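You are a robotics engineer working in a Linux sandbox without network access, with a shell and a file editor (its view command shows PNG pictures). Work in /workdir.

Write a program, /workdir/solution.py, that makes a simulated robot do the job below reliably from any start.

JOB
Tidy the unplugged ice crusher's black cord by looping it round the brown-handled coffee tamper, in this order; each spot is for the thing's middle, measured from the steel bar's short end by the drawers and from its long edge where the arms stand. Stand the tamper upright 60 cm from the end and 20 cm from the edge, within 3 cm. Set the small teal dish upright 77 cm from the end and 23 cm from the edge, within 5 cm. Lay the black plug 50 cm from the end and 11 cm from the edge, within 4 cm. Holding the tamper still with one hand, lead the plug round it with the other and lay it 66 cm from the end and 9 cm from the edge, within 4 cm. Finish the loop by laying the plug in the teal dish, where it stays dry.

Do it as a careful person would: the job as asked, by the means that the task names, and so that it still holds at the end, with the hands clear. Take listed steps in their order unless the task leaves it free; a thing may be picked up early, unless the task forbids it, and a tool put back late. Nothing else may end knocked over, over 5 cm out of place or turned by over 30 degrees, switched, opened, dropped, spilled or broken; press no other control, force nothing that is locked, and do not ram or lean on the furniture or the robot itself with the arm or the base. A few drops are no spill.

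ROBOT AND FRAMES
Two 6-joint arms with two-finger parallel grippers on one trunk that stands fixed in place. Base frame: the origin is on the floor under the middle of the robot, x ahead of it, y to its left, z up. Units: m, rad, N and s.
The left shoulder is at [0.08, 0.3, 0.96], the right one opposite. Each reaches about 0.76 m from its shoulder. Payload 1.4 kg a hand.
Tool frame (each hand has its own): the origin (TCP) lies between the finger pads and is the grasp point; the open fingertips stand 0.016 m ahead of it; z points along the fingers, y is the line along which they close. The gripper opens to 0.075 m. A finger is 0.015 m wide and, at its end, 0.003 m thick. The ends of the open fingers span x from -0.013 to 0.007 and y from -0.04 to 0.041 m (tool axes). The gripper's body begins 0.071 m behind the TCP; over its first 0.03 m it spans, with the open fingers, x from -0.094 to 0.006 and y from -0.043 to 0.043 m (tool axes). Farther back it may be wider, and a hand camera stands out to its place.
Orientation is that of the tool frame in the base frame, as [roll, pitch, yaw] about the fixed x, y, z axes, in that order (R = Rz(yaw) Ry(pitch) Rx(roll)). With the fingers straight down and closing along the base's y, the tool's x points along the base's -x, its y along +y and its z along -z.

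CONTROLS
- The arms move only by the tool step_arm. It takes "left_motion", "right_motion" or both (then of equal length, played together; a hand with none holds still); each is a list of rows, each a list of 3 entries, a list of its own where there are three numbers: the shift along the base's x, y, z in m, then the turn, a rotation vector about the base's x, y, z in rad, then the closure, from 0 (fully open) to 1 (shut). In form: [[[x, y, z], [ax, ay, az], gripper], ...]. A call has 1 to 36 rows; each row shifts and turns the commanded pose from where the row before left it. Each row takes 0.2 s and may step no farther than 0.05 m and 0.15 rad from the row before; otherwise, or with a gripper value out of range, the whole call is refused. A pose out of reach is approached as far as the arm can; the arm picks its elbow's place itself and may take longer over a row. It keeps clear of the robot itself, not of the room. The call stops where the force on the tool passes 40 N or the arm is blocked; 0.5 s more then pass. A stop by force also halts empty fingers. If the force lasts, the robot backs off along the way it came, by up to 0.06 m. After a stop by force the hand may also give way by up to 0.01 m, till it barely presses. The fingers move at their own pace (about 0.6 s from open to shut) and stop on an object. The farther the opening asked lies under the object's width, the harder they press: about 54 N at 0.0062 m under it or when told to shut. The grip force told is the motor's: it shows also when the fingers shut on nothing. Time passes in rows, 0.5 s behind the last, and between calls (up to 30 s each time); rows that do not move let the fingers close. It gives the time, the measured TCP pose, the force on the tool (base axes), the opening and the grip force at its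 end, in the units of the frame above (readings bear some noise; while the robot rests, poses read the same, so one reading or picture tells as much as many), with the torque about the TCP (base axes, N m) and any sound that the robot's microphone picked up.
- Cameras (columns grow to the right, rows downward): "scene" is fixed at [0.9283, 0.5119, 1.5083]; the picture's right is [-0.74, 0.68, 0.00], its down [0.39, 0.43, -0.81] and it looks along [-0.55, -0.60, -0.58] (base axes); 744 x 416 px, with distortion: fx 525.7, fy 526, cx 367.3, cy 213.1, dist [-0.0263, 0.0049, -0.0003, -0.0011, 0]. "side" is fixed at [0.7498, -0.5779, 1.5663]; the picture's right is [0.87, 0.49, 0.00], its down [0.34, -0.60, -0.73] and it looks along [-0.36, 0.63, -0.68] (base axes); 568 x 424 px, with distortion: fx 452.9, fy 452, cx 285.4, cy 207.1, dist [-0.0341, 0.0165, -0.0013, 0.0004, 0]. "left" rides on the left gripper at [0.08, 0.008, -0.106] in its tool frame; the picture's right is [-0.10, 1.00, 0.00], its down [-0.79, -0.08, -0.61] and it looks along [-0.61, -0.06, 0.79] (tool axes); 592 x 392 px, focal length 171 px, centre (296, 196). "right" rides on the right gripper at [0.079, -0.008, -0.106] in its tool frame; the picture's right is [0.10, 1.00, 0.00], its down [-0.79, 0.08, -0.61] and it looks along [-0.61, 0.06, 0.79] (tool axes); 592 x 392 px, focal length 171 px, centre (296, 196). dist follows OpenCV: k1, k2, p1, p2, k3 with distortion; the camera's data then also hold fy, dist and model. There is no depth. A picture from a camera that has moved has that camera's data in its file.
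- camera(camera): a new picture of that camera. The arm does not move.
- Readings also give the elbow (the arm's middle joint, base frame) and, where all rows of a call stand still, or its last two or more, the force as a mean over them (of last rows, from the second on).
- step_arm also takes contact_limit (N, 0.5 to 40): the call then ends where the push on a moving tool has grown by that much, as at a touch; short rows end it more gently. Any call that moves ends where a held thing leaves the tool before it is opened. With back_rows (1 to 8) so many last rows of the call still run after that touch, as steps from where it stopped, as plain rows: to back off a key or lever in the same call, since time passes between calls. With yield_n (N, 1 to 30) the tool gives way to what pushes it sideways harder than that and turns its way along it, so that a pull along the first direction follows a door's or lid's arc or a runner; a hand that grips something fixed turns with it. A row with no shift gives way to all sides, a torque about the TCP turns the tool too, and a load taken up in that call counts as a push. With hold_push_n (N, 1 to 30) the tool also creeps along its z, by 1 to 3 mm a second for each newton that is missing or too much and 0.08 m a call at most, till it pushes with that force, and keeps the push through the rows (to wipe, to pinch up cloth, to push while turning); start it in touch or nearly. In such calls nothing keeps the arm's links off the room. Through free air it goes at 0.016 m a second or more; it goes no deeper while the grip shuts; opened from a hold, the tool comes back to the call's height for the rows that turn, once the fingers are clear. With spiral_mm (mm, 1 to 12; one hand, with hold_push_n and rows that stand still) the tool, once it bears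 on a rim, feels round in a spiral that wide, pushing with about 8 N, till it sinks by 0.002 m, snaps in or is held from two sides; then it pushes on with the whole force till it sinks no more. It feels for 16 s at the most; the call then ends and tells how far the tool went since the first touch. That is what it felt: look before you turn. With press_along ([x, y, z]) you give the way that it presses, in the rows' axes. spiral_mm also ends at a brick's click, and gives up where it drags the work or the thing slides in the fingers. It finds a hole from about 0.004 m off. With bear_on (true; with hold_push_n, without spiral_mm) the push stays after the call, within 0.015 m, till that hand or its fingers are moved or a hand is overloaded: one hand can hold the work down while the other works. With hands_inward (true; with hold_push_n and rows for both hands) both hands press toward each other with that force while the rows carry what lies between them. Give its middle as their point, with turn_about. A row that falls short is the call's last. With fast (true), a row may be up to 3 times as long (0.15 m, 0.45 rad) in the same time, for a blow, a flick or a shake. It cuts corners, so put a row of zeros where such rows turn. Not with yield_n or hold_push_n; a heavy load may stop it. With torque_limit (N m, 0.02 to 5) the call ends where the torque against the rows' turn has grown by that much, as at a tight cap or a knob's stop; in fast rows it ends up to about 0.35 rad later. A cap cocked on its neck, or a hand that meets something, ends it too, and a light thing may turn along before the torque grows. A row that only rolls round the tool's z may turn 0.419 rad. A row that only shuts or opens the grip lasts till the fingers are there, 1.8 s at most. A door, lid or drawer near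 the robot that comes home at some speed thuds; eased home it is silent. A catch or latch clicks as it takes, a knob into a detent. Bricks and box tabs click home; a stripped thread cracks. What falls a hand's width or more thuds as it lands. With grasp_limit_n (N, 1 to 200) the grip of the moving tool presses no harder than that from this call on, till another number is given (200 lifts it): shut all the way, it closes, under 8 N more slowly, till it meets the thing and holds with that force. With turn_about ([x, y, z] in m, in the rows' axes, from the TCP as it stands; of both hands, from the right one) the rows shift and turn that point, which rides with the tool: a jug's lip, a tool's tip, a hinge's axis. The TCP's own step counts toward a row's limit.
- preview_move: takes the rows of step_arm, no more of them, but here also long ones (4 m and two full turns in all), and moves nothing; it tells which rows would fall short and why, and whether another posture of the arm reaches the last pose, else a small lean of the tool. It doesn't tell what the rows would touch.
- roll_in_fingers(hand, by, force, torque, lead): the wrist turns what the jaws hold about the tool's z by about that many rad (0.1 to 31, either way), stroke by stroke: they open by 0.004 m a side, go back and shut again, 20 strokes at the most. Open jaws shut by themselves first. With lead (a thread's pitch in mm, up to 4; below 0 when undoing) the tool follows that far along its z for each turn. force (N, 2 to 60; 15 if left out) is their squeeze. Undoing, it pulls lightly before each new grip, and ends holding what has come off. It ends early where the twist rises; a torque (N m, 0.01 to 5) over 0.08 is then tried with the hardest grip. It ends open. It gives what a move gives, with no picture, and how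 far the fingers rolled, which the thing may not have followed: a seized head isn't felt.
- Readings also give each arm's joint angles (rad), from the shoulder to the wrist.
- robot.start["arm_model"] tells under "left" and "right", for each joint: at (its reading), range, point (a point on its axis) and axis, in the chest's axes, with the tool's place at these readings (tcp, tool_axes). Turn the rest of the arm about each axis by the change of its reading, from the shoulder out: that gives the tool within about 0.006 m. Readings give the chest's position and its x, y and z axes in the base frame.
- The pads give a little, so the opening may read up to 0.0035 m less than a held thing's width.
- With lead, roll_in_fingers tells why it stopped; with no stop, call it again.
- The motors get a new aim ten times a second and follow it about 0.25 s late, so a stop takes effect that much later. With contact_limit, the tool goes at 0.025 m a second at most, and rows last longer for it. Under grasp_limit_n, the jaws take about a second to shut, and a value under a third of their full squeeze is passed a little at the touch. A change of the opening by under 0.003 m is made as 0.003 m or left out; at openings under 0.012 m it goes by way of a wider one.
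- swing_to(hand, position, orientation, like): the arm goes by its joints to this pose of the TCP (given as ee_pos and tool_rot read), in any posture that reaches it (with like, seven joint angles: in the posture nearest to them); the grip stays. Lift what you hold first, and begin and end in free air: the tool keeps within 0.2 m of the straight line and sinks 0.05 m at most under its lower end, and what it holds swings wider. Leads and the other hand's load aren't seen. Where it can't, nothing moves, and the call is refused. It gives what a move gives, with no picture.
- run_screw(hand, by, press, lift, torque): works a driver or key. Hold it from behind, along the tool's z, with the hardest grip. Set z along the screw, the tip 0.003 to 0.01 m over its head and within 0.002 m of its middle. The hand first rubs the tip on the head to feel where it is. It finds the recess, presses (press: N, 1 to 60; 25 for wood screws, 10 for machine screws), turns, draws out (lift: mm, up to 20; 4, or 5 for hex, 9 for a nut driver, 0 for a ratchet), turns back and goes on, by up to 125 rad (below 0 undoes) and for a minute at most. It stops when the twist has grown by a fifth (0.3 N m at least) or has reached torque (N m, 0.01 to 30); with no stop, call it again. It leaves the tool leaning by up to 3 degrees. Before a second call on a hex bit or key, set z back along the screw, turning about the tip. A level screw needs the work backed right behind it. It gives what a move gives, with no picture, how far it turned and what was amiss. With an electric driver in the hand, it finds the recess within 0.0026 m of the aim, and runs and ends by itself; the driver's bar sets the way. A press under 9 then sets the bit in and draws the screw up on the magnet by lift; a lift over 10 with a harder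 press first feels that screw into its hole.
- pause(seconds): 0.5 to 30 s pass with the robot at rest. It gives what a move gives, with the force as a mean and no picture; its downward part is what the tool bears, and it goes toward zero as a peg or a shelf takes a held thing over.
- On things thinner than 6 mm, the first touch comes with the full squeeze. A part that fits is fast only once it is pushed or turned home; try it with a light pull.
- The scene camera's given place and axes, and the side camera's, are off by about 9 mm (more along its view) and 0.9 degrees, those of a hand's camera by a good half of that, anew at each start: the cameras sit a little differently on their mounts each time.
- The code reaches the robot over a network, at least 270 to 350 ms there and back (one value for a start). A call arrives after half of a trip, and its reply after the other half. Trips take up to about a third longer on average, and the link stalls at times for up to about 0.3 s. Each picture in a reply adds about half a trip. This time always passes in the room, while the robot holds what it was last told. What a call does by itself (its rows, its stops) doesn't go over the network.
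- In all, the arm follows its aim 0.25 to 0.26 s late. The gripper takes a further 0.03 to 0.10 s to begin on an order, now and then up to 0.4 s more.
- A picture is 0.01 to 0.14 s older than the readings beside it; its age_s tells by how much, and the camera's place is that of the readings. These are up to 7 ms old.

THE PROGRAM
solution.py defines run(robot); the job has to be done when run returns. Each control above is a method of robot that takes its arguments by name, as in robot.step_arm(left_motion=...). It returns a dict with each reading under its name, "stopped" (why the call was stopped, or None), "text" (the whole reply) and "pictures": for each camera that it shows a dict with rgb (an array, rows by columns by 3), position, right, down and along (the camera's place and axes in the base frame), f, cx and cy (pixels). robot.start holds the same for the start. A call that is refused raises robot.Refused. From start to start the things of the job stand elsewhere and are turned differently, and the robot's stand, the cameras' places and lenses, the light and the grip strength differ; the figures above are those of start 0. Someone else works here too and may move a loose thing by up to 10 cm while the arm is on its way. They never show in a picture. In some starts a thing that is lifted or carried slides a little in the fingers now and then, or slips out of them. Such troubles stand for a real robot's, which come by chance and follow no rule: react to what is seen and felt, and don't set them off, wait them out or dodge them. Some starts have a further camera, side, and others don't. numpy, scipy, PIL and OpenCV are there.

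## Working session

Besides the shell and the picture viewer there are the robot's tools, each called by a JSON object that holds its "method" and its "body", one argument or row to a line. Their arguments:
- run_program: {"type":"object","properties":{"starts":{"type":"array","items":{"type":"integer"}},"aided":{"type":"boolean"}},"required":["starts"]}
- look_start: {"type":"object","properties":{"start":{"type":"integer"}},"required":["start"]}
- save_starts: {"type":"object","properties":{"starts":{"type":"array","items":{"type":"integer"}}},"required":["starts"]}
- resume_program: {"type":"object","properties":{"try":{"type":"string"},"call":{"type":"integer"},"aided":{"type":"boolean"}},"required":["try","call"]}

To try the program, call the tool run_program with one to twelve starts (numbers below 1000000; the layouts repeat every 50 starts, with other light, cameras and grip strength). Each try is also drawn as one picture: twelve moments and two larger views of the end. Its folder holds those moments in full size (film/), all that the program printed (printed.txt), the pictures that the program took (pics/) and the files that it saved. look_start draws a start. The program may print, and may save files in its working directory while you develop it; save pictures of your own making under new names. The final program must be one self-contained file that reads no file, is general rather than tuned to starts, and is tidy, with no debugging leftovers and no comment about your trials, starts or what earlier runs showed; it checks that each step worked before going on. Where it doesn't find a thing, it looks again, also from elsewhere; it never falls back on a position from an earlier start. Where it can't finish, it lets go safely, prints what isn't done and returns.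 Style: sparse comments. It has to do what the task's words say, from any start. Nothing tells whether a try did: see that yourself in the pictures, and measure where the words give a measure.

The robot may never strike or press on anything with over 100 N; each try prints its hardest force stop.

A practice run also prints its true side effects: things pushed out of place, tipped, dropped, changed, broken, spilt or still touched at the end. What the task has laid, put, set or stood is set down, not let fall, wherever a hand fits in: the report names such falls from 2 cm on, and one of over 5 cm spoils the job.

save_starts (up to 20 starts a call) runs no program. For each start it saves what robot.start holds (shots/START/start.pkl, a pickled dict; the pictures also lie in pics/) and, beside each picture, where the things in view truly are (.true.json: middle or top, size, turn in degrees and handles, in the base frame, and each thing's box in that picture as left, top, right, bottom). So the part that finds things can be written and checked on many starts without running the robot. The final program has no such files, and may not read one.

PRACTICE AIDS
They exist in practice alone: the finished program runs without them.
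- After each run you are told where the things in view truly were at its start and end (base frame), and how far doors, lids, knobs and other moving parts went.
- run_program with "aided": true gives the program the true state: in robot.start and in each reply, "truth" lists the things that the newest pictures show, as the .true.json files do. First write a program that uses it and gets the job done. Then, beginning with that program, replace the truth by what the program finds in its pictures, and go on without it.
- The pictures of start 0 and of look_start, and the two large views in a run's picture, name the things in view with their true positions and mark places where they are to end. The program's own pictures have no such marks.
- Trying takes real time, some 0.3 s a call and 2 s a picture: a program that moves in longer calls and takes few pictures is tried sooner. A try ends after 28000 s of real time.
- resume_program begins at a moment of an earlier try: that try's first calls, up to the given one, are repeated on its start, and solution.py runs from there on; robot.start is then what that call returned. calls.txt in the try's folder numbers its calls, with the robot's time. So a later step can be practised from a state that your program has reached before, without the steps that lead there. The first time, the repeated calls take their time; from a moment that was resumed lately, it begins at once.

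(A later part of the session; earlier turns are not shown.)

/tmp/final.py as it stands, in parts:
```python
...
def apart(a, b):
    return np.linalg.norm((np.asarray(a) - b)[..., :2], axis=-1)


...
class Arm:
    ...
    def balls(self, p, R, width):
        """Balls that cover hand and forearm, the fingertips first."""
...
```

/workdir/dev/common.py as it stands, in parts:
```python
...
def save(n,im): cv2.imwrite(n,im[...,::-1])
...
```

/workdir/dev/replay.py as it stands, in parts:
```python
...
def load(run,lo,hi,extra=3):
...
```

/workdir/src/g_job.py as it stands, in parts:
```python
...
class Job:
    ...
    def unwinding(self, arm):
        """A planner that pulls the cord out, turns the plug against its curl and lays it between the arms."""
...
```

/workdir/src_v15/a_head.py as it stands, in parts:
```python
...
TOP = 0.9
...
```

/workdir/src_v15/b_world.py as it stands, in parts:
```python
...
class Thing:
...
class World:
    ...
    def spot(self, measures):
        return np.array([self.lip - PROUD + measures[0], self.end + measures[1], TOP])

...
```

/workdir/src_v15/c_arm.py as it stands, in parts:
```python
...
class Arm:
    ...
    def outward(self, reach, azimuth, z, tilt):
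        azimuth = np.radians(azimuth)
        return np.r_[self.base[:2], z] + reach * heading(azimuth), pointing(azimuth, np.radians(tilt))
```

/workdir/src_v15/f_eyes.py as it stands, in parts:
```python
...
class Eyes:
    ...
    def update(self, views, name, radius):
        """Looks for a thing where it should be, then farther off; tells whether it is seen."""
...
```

```bash
cd /workdir && sed -n 1,135p src/d_plan.py; sed -n '/def clearance/,/^    def /p' src/b_world.py; sed -n 60,109p src/b_world.py
```

```text
# ---------------------------------------------------------------- planning

ARMS_APART, PINCH = 0.01, 0.04
SPINS = np.radians(np.arange(-260, 141, 10))


@dataclass
class Grasps:
    """Candidate tool poses at a thing."""
    p: np.ndarray
    R: np.ndarray
    cost: np.ndarray
    opening: float

    def __getitem__(self, index):
        return Grasps(self.p[index], self.R[index], self.cost[index], self.opening)


@dataclass
class Move:
    cost: float
    p: np.ndarray
    R: np.ndarray
    opening: float
    held: float
    spins: np.ndarray = None
    track: np.ndarray = None
    marks: list = None
    poke: tuple = None

    def part(self, first, last):
        return self.p[first:last + 1], self.R[first:last + 1]


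def cheapest(moves):
    return min(filter(None, moves), key=lambda move: move.cost, default=None)


def aimed(closing, most_askew, tilts):
    """Tool axes that close about along a line, with how far each is askew of it."""
    azimuth, tilt = np.radians(grid(np.arange(-180, 180, 6), tilts)).T
    along = pointing(azimuth, tilt)[..., 2][(tilt > 0) | (azimuth == 0)]
    askew = np.abs(np.arcsin(np.clip(along @ closing, -1, 1)))
    along, askew = along[askew < most_askew], askew[askew < most_askew]
    y = unit(closing - along * (along @ closing)[:, None])
    R = np.stack([np.cross(y, along), y, along], -1)
    return np.concatenate([R, R * [-1, -1, 1]]), np.tile(askew, 2)


def dip(R, opening):
    """How far the fingertips reach below the grasp point."""
    return 0.016 * -R[:, 2, 2] + (opening / 2 + 0.0025) * np.abs(R[:, 2, 1]) + 0.01 * np.abs(R[:, 2, 0])


def tamper_grasps(tamper, height=0.068, rolls=(0,)):
    azimuth, tilt, roll = np.radians(grid(np.arange(-110, 111, 4), np.arange(14, 80, 4), rolls)).T
    R = pointing(azimuth, tilt) @ yawed(roll)
    return Grasps(np.tile(tamper.at + height * UP, (len(R), 1)), R, (tilt - 0.8) ** 2 + 3 * roll ** 2, OPEN)


def dish_grasps(dish):
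    found = []
    for out in heading(np.radians(np.arange(0, 360, 10))):
        down = unit(-0.017 * out - 0.037 * UP)
        R, askew = aimed(unit(0.037 * out - 0.017 * UP), 0.35, np.arange(15, 66, 3))
        lean = np.arccos(np.clip(R[..., 2] @ down, -1, 1))
        p = np.tile(dish.at + 0.0435 * out + 0.037 * UP + 0.006 * down, (len(R), 1))
        found.append([a[lean < 0.75] for a in (p, R, 12 * askew ** 2 + 2 * lean ** 2)])
    return Grasps(*map(np.concatenate, zip(*found)), 0.04)


def plug_grasps(plug):
    found = []
    for axis, short, penalty in ((0, 0.002, 0.0), (2, 0.002, 0.6), (1, 0.016, 2.0)):
        closing = plug.axes[:, axis]
        if abs(closing[2]) < 0.6:
            R, askew = aimed(closing, 0.6, np.arange(0, 60, 4))
            p = plug.middle - short * R[..., 2] - 0.0095 * (axis == 2) * closing
            p[:, 2] = np.maximum(p[:, 2], TOP + 0.004 + dip(R, OPEN))
            slant = 8 * np.maximum(np.abs(R[:, 2, 1]) - 0.36, 0)
            found.append((p, R, penalty + 5 * askew ** 2 + slant + 0.5 * (1 + R[:, 2, 2]) + 60 * (p[:, 2] - plug.middle[2])))
    return Grasps(*map(np.concatenate, zip(*found)), OPEN)


def cord_grasps(cord, bite):
    along = unit(cord[bite + 1] - cord[bite - 1])
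    z = pointing(*np.radians(grid(np.arange(-180, 180, 8), np.arange(4, 64, 4)).T))[..., 2]
    z = z[np.abs(z @ along) < 0.75]
    y = unit(np.cross(z, along))
    R = np.stack([np.cross(y, z), y, z], -1)
    R = np.concatenate([R, R * [-1, -1, 1]])
    p = cord[bite] + 0.003 * R[..., 2]
    raised = np.maximum(TOP + 0.001 + dip(R, PINCH) - p[:, 2], 0)
    return Grasps(p + np.outer(raised, UP), R, 3 * (R[..., 2] @ along) ** 2 + 250 * raised, PINCH)[raised < 0.022]


def off_cord(grasps, cord):
    """The room between these points of the cord and a hand that comes down and closes."""
    balls = np.vstack([FINGER_BALLS + [0, grasps.opening / 2, 0, 0], HAND_BALLS])
    closing = np.array([[-0.006, 0.012 + grasps.opening / 4, -0.012], [0.014, grasps.opening / 4 - 0.006, 0.03]])
    room = np.full(len(grasps.p), 0.1)
    allowance = 0.008 - 0.3 * np.clip(cord[:, 2] - TOP - 0.03, 0, 0.04)
    for back in (0.065, 0.03, 0):
        local = (cord - backed_off(grasps.p, grasps.R, back)[0][:, None]) @ grasps.R
        local[..., 1] = np.abs(local[..., 1])
        gaps = distance.cdist(local.reshape(-1, 3), balls[:, :3]) - balls[:, 3]
        room = np.minimum(room, (gaps.min(1).reshape(local.shape[:2]) + allowance).min(1))
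    return np.minimum(room, np.linalg.norm(np.maximum(np.abs(local - closing[0]) - closing[1], 0), axis=-1).min(1))


def backed_off(p, R, by=0.065):
    return p + by * unit(0.5 * UP - R[..., 2]), R


def line(start, end, count):
    t = np.linspace(0, 1, count)[:, None]
    swing = Rotation.from_matrix(end[1] @ start[1].T).as_rotvec()
    return start[0] + t * (end[0] - start[0]), turn(t * swing) @ start[1]


def swings(R):
    return Rotation.from_matrix(R[1:] @ R[:-1].transpose(0, 2, 1)).as_rotvec()


class Planner:
    def __init__(self, world, arms):
        self.world, self.arms = world, arms

    def gaps(self, arm, p, R, width, touching=(), other=None):
        """Room between the arm and the bar's top, and between the arm and all else."""
        centres, radii = arm.balls(p, R, width)
        world = self.world
        off_edge = np.maximum(world.lip - 0.02 - centres[..., 0], 0)
        floor = np.hypot(off_edge, np.maximum(centres[..., 2] - TOP, 0)) - radii
    @property
    def anchor(self):
        return self.crusher + OUTLET

    def tethered(self, plug, at, spins):
        """The nearest places that the cord lets the plug have after these turns, held by itself or at a bite of the cord."""
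        end, length = RELIEF * heading(plug.twist), CORD
        if plug.bite:
            end, length = self.cord[plug.bite] - plug.at, CORD * plug.bite / LINKS
        out = (at + yawed(spins) @ end - self.anchor) * [1, 1, 0]
        bend = np.abs(plug.twist + spins - bearing(-out))
        reach = length - plug.kink - 0.016 - 0.022 * (bend - np.sin(bend)) - 0.02 * np.maximum(bend - 2.6, 0)
        return at - unit(out) * np.maximum(apart(out, 0) - reach, 0)[:, None]

    def room(self, centres, radii, touching=(), exempt=0):
        """Distance of balls from the things; the first `exempt` balls may touch those named."""
        room = np.full(centres.shape[:-1], 0.1)
        for thing in self.things.values():
            gap = np.hypot(np.maximum(apart(centres, thing.at) - thing.radius, 0),
                           np.maximum(centres[..., 2] - thing.at[2] - thing.height, 0)) - radii
            if thing.name in touching:
                gap[..., :exempt] = 0.1
                gap += 0.01
            room = np.minimum(room, gap)
        return room if self.crusher is None else np.minimum(room, self.off_crusher(centres) - radii)

    def off_crusher(self, points):
        outside = np.abs(points - self.crusher - CRUSHER * [0.5, 0, 0.5]) - CRUSHER / 2
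        return np.linalg.norm(np.maximum(outside, 0), axis=-1)

    def free(self, thing, at):
        """Whether a thing can be set down at a place."""
        return at[0] > self.lip + thing.radius and all(
            apart(at, other.at) > thing.radius + other.radius for other in self.things.values() if other.name != thing.name)

    def sweep(self, thing, track, into=()):
        """A cost for carrying a thing's foot along this track."""
        cost = 0.0
        for other in self.things.values():
            if other.name not in (thing.name, *into):
                gap = apart(track, other.at) - thing.radius - other.radius
                gap = np.maximum(gap, track[:, 2] - other.at[2] - other.height)
                if gap.min() < min(0.004, gap[0] - 0.002, gap[-1] - 0.002):
                    return np.inf
                cost += 6 * (np.maximum(1 - gap / 0.03, 0) ** 2).mean()
        return cost

    def wrapped(self, at):
        """The angle by which the cord goes round a place, on its side toward the short end first."""
        return -wrap(np.diff(bearing(self.cord - at))).sum()
```

```bash
cd /workdir && sed -n 200,312p src/d_plan.py; cp solution.py /tmp/final.py; cat > /tmp/t3.py <<'EOF'
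import sys;sys.path.insert(0,'/workdir/dev')
from replay import *
np.set_printoptions(precision=3,suppress=True,linewidth=150)
for c in (180,186,207):
    job,V=load('066_start489',c,c)
    a=job.left;p,R=a.pose
    print(c,'tcp',p,'z',R[:,2],'x',R[:,0])
    C,r=a.balls(p,R,.06);d=np.array([.544,.148,.9])
    for k in np.argsort(np.hypot(np.maximum(apart(C,d)-.045,0),np.maximum(C[:,2]-.937,0))-r)[:3]: print('  ball',k,C[k],r[k],apart(C[k],d).round(3))
EOF
timeout 100 python3 /tmp/t3.py
```

```text
            i = index[order[k]]
            for rank, bow in enumerate((0, 0.04, -0.04, 0.09, -0.09)):
                *path, track = self.carry(thing, (grasps.p[i], grasps.R[i]), goal, spin[order[k]], bow)
                total = (cost[k] + 0.1 * rank + self.strain(arm, *path, thing.held, touching).mean()
                         + self.world.sweep(thing, track))
                if np.isfinite(total) and (best is None or total < best.cost):
                    best = Move(total, *path, grasps.opening, thing.held, track=track)
        return best

    def eased(self, arm, plug, grasps, place, live):
        """Poses that hold the plug over a place after each turn, leaning it where reach demands, and that lean."""
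        i, j = np.nonzero(live)
        middle = (place + plug.middle - plug.at)[j]
        spun = (yawed(SPINS) @ turn(plug.righting))[j]
        offset, R = apply(spun, grasps.p[i] - plug.middle), spun @ grasps.R[i]
        tilt = np.interp(apart(middle, arm.base), [0.3, 0.45, 0.58, 0.66], [0.1, 0.3, 0.65, 0.85])
        easy = pointing(bearing(middle - arm.base), tilt)[..., 2]
        full = unit(np.cross(R[..., 2], easy)) * np.arccos(np.clip((R[..., 2] * easy).sum(-1, keepdims=True), -1, 1))
        poses = np.zeros(live.shape + (3,)), np.zeros(live.shape + (3, 3)), np.zeros(live.shape)
        best, k = np.full(len(i), -np.inf), np.arange(len(i))
        for share in (0, 0.2, 0.4, 0.65, 0.9):
            leant, lean = turn(share * full[k]), share * np.linalg.norm(full[k], axis=1)
            rise = np.minimum(2 * (lean + np.linalg.norm(plug.righting)), 1) * max(TOP + 0.032 - plug.middle[2], 0.003)
            trial = middle[k] + apply(leant, offset[k]) + rise[:, None] * UP, leant @ R[k], lean
            reach = arm.joints(*trial[:2])[1]
            better = reach > np.where(best[k] > 0, best[k] + 0.004, best[k])
            for kept, new in zip(poses, trial):
                kept[i[k[better]], j[k[better]]] = new[better]
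            best[k[better]] = reach[better]
            k = k[best[k] < 0.011]
            if not len(k):
                break
        return poses

    def endings(self, arm, plug, row, touching):
        """Grasps on the plug, and what it costs to let go at this row's place after each turn."""
        grasps = self.feasible(arm, plug, cord_grasps(self.world.cord, plug.bite) if plug.bite else plug_grasps(plug), 150)
        live = np.tile(np.abs(SPINS - row[3] / 2) < np.abs(row[3] / 2) + 0.9, (len(grasps.p), 1))
        if not live.any():
            return grasps, None, None, np.full(live.shape, np.inf)
        p, R, lean = self.eased(arm, plug, grasps, self.world.tethered(plug, row[:3], SPINS), live)
        cost = np.where(live, row[4] * (SPINS - row[3]) ** 2 + 6 * lean ** 2, np.inf)
        for back, weight in ((0, 1), (0.065, 0.3)):
            live = np.isfinite(cost)
            cost[live] += weight * self.strain(arm, *backed_off(p[live], R[live], back), plug.release, touching)
        return grasps, p, R, cost

    def lead(self, arm, plug, way, into=()):
        """The cheapest grasp and turns that take the plug along rows of (place, wished turn, weight of the wish)."""
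        counts = np.maximum(np.linalg.norm(np.diff(way[:, :3], axis=0), axis=1) / 0.025, np.abs(np.diff(way[:, 3])) / 0.4)
        marks = np.r_[0, np.cumsum(np.maximum(np.ceil(counts), 1))].astype(int)
        rows = np.stack([np.interp(np.arange(marks[-1] + 1), marks, column) for column in way.T], 1)
        touching = ("plug", *into)
        grasps, _, _, ending = self.endings(arm, plug, way[-1], touching)
        promise = grasps.cost + ending.min(1)
        order = np.argsort(promise)[:np.isfinite(promise).sum()]
        if not len(order):
            return None
        order = order[np.unique((np.linspace(0, 1, 70) ** 2 * (len(order) - 1)).astype(int))]
        grasps = grasps[order]
        total = np.where(SPINS == 0, grasps.cost[:, None], np.inf)
        change = np.abs(SPINS[:, None] - SPINS)
        change = np.where(change < 0.55, 0.3 * change ** 2, np.inf)
        trace = []
        for k, row in enumerate(rows[1:], 1):
            options = total[:, None] + (change if 1 < k < marks[-1] else np.where(change > 0, np.inf, 0))
            total = options.min(2) + row[4] * (SPINS - row[3]) ** 2
            live = total < total.min() + 15
            if not live.any():
                return None
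            places = self.world.tethered(plug, row[:3], SPINS) if k > 1 else np.tile(row[:3], (len(SPINS), 1))
            p, R, lean = self.eased(arm, plug, grasps, places, live)
            total[~live] = np.inf
            total[live] += 0.3 * self.strain(arm, p[live], R[live], plug.held, touching) + 0.4 * lean[live] ** 2
            trace.append((options.argmin(2), p, R, places, lean))
        total += ending[order]
        if not np.isfinite(total).any():
            return None
        i, j = np.unravel_index(total.argmin(), total.shape)
        steps = []
        for came, p, R, places, lean in reversed(trace):
            steps.insert(0, (p[i, j], R[i, j], SPINS[j], places[j], lean[i, j]))
            j = came[i, j]
        p, R, spins, track, lean = map(np.array, zip((grasps.p[i], grasps.R[i], 0, plug.at, 0), *steps))
        NOTE("twists", np.degrees(plug.twist + spins[marks]).round(), "lean", np.degrees(lean[marks]).round(), total.min())  #DEV
        return Move(total.min(), p, R, grasps.opening, plug.held, spins, track, marks)

    def poke(self, arm, tips, mates):
        """The room left to the other arm at its poses, and poses that put the shut fingertips on these points."""
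        leans = np.radians(grid(np.arange(-40, 31, 10), np.arange(21, 56, 3)))
        R = pointing(bearing(tips - arm.base)[:, None] + leans[:, 0], np.broadcast_to(leans[:, 1], (len(tips), len(leans))))
        p = tips[:, None] - 0.016 * R[..., 2] - 0.007 * R[..., 0, None][..., 2, :] * UP
        change = 12 * ((leans[:, None] - leans) ** 2).sum(-1)
        total, trace = np.zeros(len(leans)), []
        for k in range(len(tips)):
            reach = arm.joints(p[k], R[k])[1]
            gap = self.gaps(arm, p[k], R[k], 0, other=(mates[0][k], mates[1][k]))[1]
            trace.append((total + change).argmin(1))
            total = ((total + change).min(1) + leans[:, 1] + 0.5 * np.abs(leans[:, 0] + 0.15) + 100 * np.maximum(0.028 - gap, 0)
                     + 60 * np.maximum(0.025 - reach, 0) + np.where((reach > 0) & (gap > 0.012), 0, np.inf))
        if not np.isfinite(total).any():
            return 0, None
        index = [total.argmin()]
        for came in reversed(trace[1:]):
            index.insert(0, came[index[0]])
        p, R = p[np.arange(len(tips)), index], R[np.arange(len(tips)), index]
        gap = min(self.gaps(arm, p[k], R[k], 0, other=mate)[1] for k, mate in enumerate(zip(*mates)))
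        NOTE("poke", np.degrees(leans[index[0]]).T.round(), gap)  #DEV
        return gap, (p, R)

    def hold(self, arm, tamper, mate, row):
        """The grasp on the tamper that leaves the other arm room to lay the plug at this row's place."""
        grasps = tamper_grasps(tamper, 0.073, (-60, -45, -30, -15, 0, 15, 30))
180 tcp [0.509 0.039 0.999] z [ 0.106 -0.453 -0.885] x [-0.546 -0.77   0.329]
  ball 11 [0.51  0.144 1.019] 0.017 0.034
  ball 9 [0.494 0.118 1.022] 0.02 0.058
  ball 3 [0.483 0.066 0.995] 0.013 0.102
186 tcp [0.495 0.034 1.002] z [ 0.085 -0.579 -0.811] x [-0.483 -0.736  0.475]
  ball 11 [0.49  0.142 1.006] 0.017 0.054
  ball 9 [0.477 0.115 1.014] 0.02 0.075
  ball 15 [0.499 0.145 1.031] 0.027 0.045
207 tcp [ 0.416 -0.011  0.972] z [ 0.907  0.305 -0.289] x [ 0.141 -0.869 -0.475]
  ball 1 [0.41  0.006 0.944] 0.008 0.195
  ball 3 [0.39  0.006 0.95 ] 0.013 0.21
  ball 0 [ 0.435 -0.019  0.997] 0.008 0.199
```

```bash
cd /workdir && sed -n 135,197p src/d_plan.py; cat > /tmp/t4.py <<'EOF'
import sys;sys.path.insert(0,'/workdir/dev')
from replay import *
np.set_printoptions(precision=3,suppress=True,linewidth=150)
job,V=load('066_start489',171,186)
e=job.eyes;T=job.things;w=job.world
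T['tamper']=Thing('tamper',w.spot((.26,.88)));T['dish']=Thing('dish',np.array([.544,.148,TOP]))
for k in (171,177,184):
    print(k,e.update([V[k]],'tamper',.08),T['tamper'].at,e.update([V[k]],'dish',.08),T['dish'].at)
T['plug']=Thing('plug',np.array([.5,.0,TOP]),twist=-1.2)
print(e.update([V[182],V[184]],'plug',.08),T['plug'])
print(e.update([V[184],V[186]],'plug',.08),T['plug'])
a=job.left
job.right.read=job.right.outward(.27,-10,1.1,28)
for st in (0,1,2):
    job.stalls=st
    m=job.unwinding(a)(T['plug'])
    if m is None: print('none');continue
    C,r=a.balls(m.p,m.R,.036);d=T['dish'].at
    g=np.hypot(np.maximum(apart(C,d)-.045,0),np.maximum(C[...,2]-.937,0))-r
    print(st,round(m.cost,1),m.R[0][:,2],m.R[0][:,0],'gaps',(1000*g.min(1)).round(),g.argmin(1))
EOF
timeout 150 python3 /tmp/t4.py
```

```text
        floor = np.hypot(off_edge, np.maximum(centres[..., 2] - TOP, 0)) - radii
        floor[..., TIPS:] -= 0.005
        mount = np.hypot(apart(centres, arm.base), np.maximum(centres[..., 2] - 1, 0)) - 0.055
        mount[..., -5:] = 0.2
        rest = np.minimum(world.room(centres, radii, touching, 3 * TIPS), np.minimum(mount, apart(centres, 0) - 0.02) - radii)
        mate = self.arms.get(SIDES[arm.side == "left"])
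        if mate is None:
            return floor.min(-1), rest.min(-1)
        near, size = mate.balls(*(other or mate.pose), mate.width)
        flat = centres.reshape(-1, 3)
        close = np.linalg.norm(flat - near.mean(0), axis=1) < 0.4
        between = np.full(len(flat), 0.1)
        if close.any():
            between[close] = (distance.cdist(flat[close], near) - size).min(1) - ARMS_APART
        between = between.reshape(centres.shape[:-1]) - radii
        return floor.min(-1), np.minimum(rest, between).min(-1)

    def strain(self, arm, p, R, width, touching=(), other=None):
        """A cost for standing at these poses; infinite where the arm can't."""
        reach = arm.joints(p, R)[1]
        cost = np.full(reach.shape, np.inf)
        ok = reach > 0
        if ok.any():
            floor, rest = self.gaps(arm, p[ok], R[ok], width, touching, other)
            tight = 3 * np.maximum(1 - rest / 0.03, 0) ** 2 + np.maximum(1 - reach[ok] / 0.015, 0) ** 2
            cost[ok] = np.where((floor > -0.001) & (rest > -0.003), tight, np.inf)
        return cost

    def feasible(self, arm, thing, grasps, keep=250):
        grasps = grasps[arm.joints(grasps.p, grasps.R)[1] > 0]
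        grasps.cost = grasps.cost + sum(2 * np.exp(2 * ((grasps.R * missed).sum((1, 2)) - 3)) for missed in self.world.misses)
        if self.world.cord is not None and len(grasps.p):
            room = off_cord(grasps, self.world.cord[np.abs(np.arange(LINKS + 2) - (thing.bite or LINKS + 1)) > 2])
            grasps.cost += np.where(room > 0.003, 5 * np.maximum(1 - room / 0.02, 0) ** 2, np.inf)
        touching = (thing.name, "dish") if thing.at[2] > TOP else (thing.name,)
        for back, weight in ((0, 1), (0.03, 0.1), (0.065, 0.3)):
            grasps.cost += weight * self.strain(arm, *backed_off(grasps.p, grasps.R, back), grasps.opening, touching)
        order = np.argsort(grasps.cost)
        order = order[np.isfinite(grasps.cost[order])]
        return grasps[order[::max(1, len(order) // (4 * keep))][:4 * keep]]

    def carry(self, thing, grasp, goal, spin, bow, lift=0.015):
        """Tool poses from the grasp to the goal: up, across on a bow, down."""
        t = np.linspace(0, 1, 17)
        travel = goal - thing.at
        track = thing.at + np.outer(t, travel) + np.outer(bow * 4 * t * (1 - t), np.cross(UP, unit(travel))) + lift * UP
        track = np.vstack([thing.at, track, goal])
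        spun = yawed(spin * np.r_[0, t, 1])
        return track + apply(spun, grasp[0] - thing.at), spun @ grasp[1], track

    def transfer(self, arm, thing, grasps, goal):
        """The cheapest grasp and carry that bring a round thing to the goal."""
        grasps = self.feasible(arm, thing, grasps)
        touching = (thing.name,)
        index, spin = grid(np.arange(len(grasps.p)), np.radians(np.arange(-96, 97, 8))).T
        index = index.astype(int)
        p, R = goal + apply(yawed(spin), grasps.p[index] - thing.at), yawed(spin) @ grasps.R[index]
        cost = np.where(arm.joints(p, R)[1] > 0, grasps.cost[index] + 0.1 * spin ** 2, np.inf)
        order = np.argsort(cost)[:min(np.isfinite(cost).sum(), 4000)]
        cost = (cost[order] + self.strain(arm, p[order], R[order], thing.release, touching)
                + 0.3 * self.strain(arm, *backed_off(p[order], R[order]), thing.release, touching))
        best = None
        for k in np.argsort(cost)[:60]:
171 True [0.673 0.116 0.9  ] True [0.549 0.151 0.9  ]
177 True [0.678 0.121 0.9  ] True [0.545 0.145 0.9  ]
184 True [0.674 0.119 0.9  ] True [0.544 0.147 0.9  ]
False Thing(name='plug', at=array([0.5, 0. , 0.9]), score=1.0, middle=None, axes=None, twist=-1.2, bite=None, kink=0.0)
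True Thing(name='plug', at=array([0.5  , 0.007, 0.9  ]), score=np.float64(0.3292634361979702), middle=array([0.492, 0.013, 0.923]), axes=array([[ 0.535, -0.01 , -0.845],
       [ 0.844,  0.027,  0.535],
       [ 0.017, -1.   ,  0.023]]), twist=np.float64(-1.2169288810535075), bite=None, kink=0.0)
0 15.1 [ 0.682 -0.394 -0.616] [-0.513  0.341 -0.787] gaps [ 53.  86.  91. 107. 129. 151. 169. 195. 218. 234. 250. 244. 224. 197. 176. 150. 130. 115. 103. 101.] [ 5  1  0  0  0  0  0  0  0  0 21 21  5  5  5  5  3  1  1  1]
1 15.1 [ 0.682 -0.394 -0.616] [-0.513  0.341 -0.787] gaps [ 53.  86.  91. 107. 129. 151. 169. 193. 210. 225. 231. 231. 215. 197. 176. 150. 130. 115. 103. 101.] [ 5  1  0  0  0  0  0  1  1  1 21 21  5  5  5  5  3  1  1  1]
2 15.4 [ 0.682 -0.394 -0.616] [-0.513  0.341 -0.787] gaps [ 53.  86.  91. 107. 129. 145. 163. 181. 196. 211. 223. 209. 182. 186. 174. 150. 130. 115. 103. 101.] [ 5  1  0  0  0  0  0  0  0  0  0 20 21 21  5  5  3  1  1  1]
```

```bash
cd /workdir && cmp solution.py runs/066_start495/solution.py && echo same; grep -c DEV solution.py; python3 dev/seq.py 066_start495 0 760 2 0.14 0.62 0.28 && cp view/m.png view/a.png && python3 dev/seq.py 066_start485 440 480 1 0.225 0.78 0.08 && python3 -c "
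from PIL import Image
a=Image.open('view/a.png');b=Image.open('view/m.png').crop((0,0,825,165)).resize((1320,264),Image.BICUBIC)
o=Image.new('RGB',(1320,a.size[1]+264));o.paste(a,(0,0));o.paste(b,(0,a.size[1]));o.save('view/m.png')"
```

```text
same
0
98 98
39 39
```

View /workdir/view/m.png

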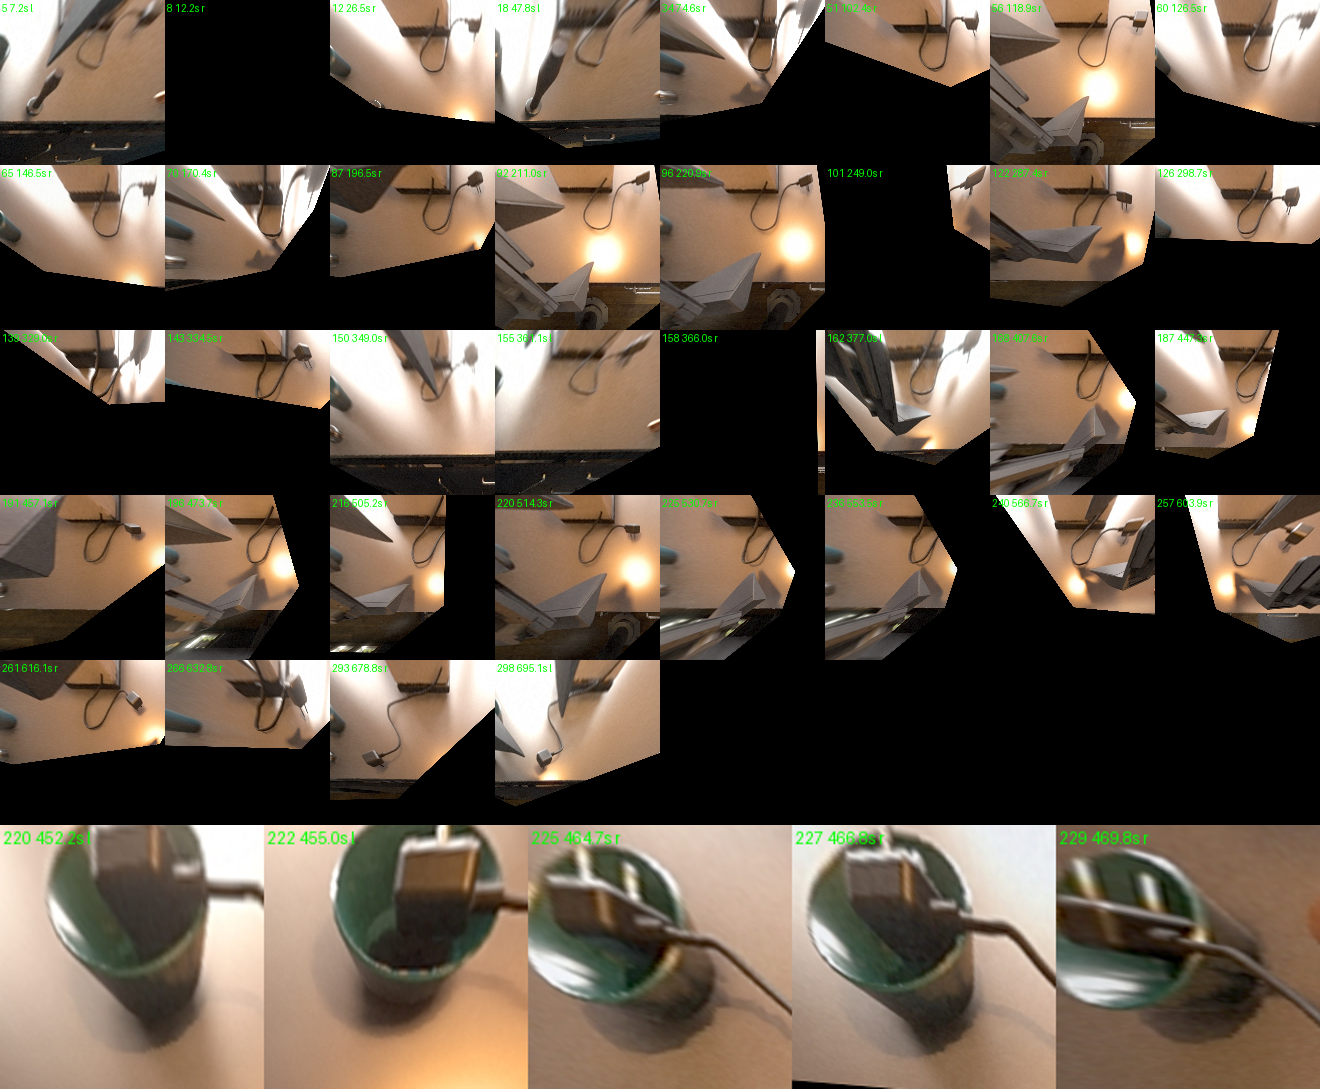

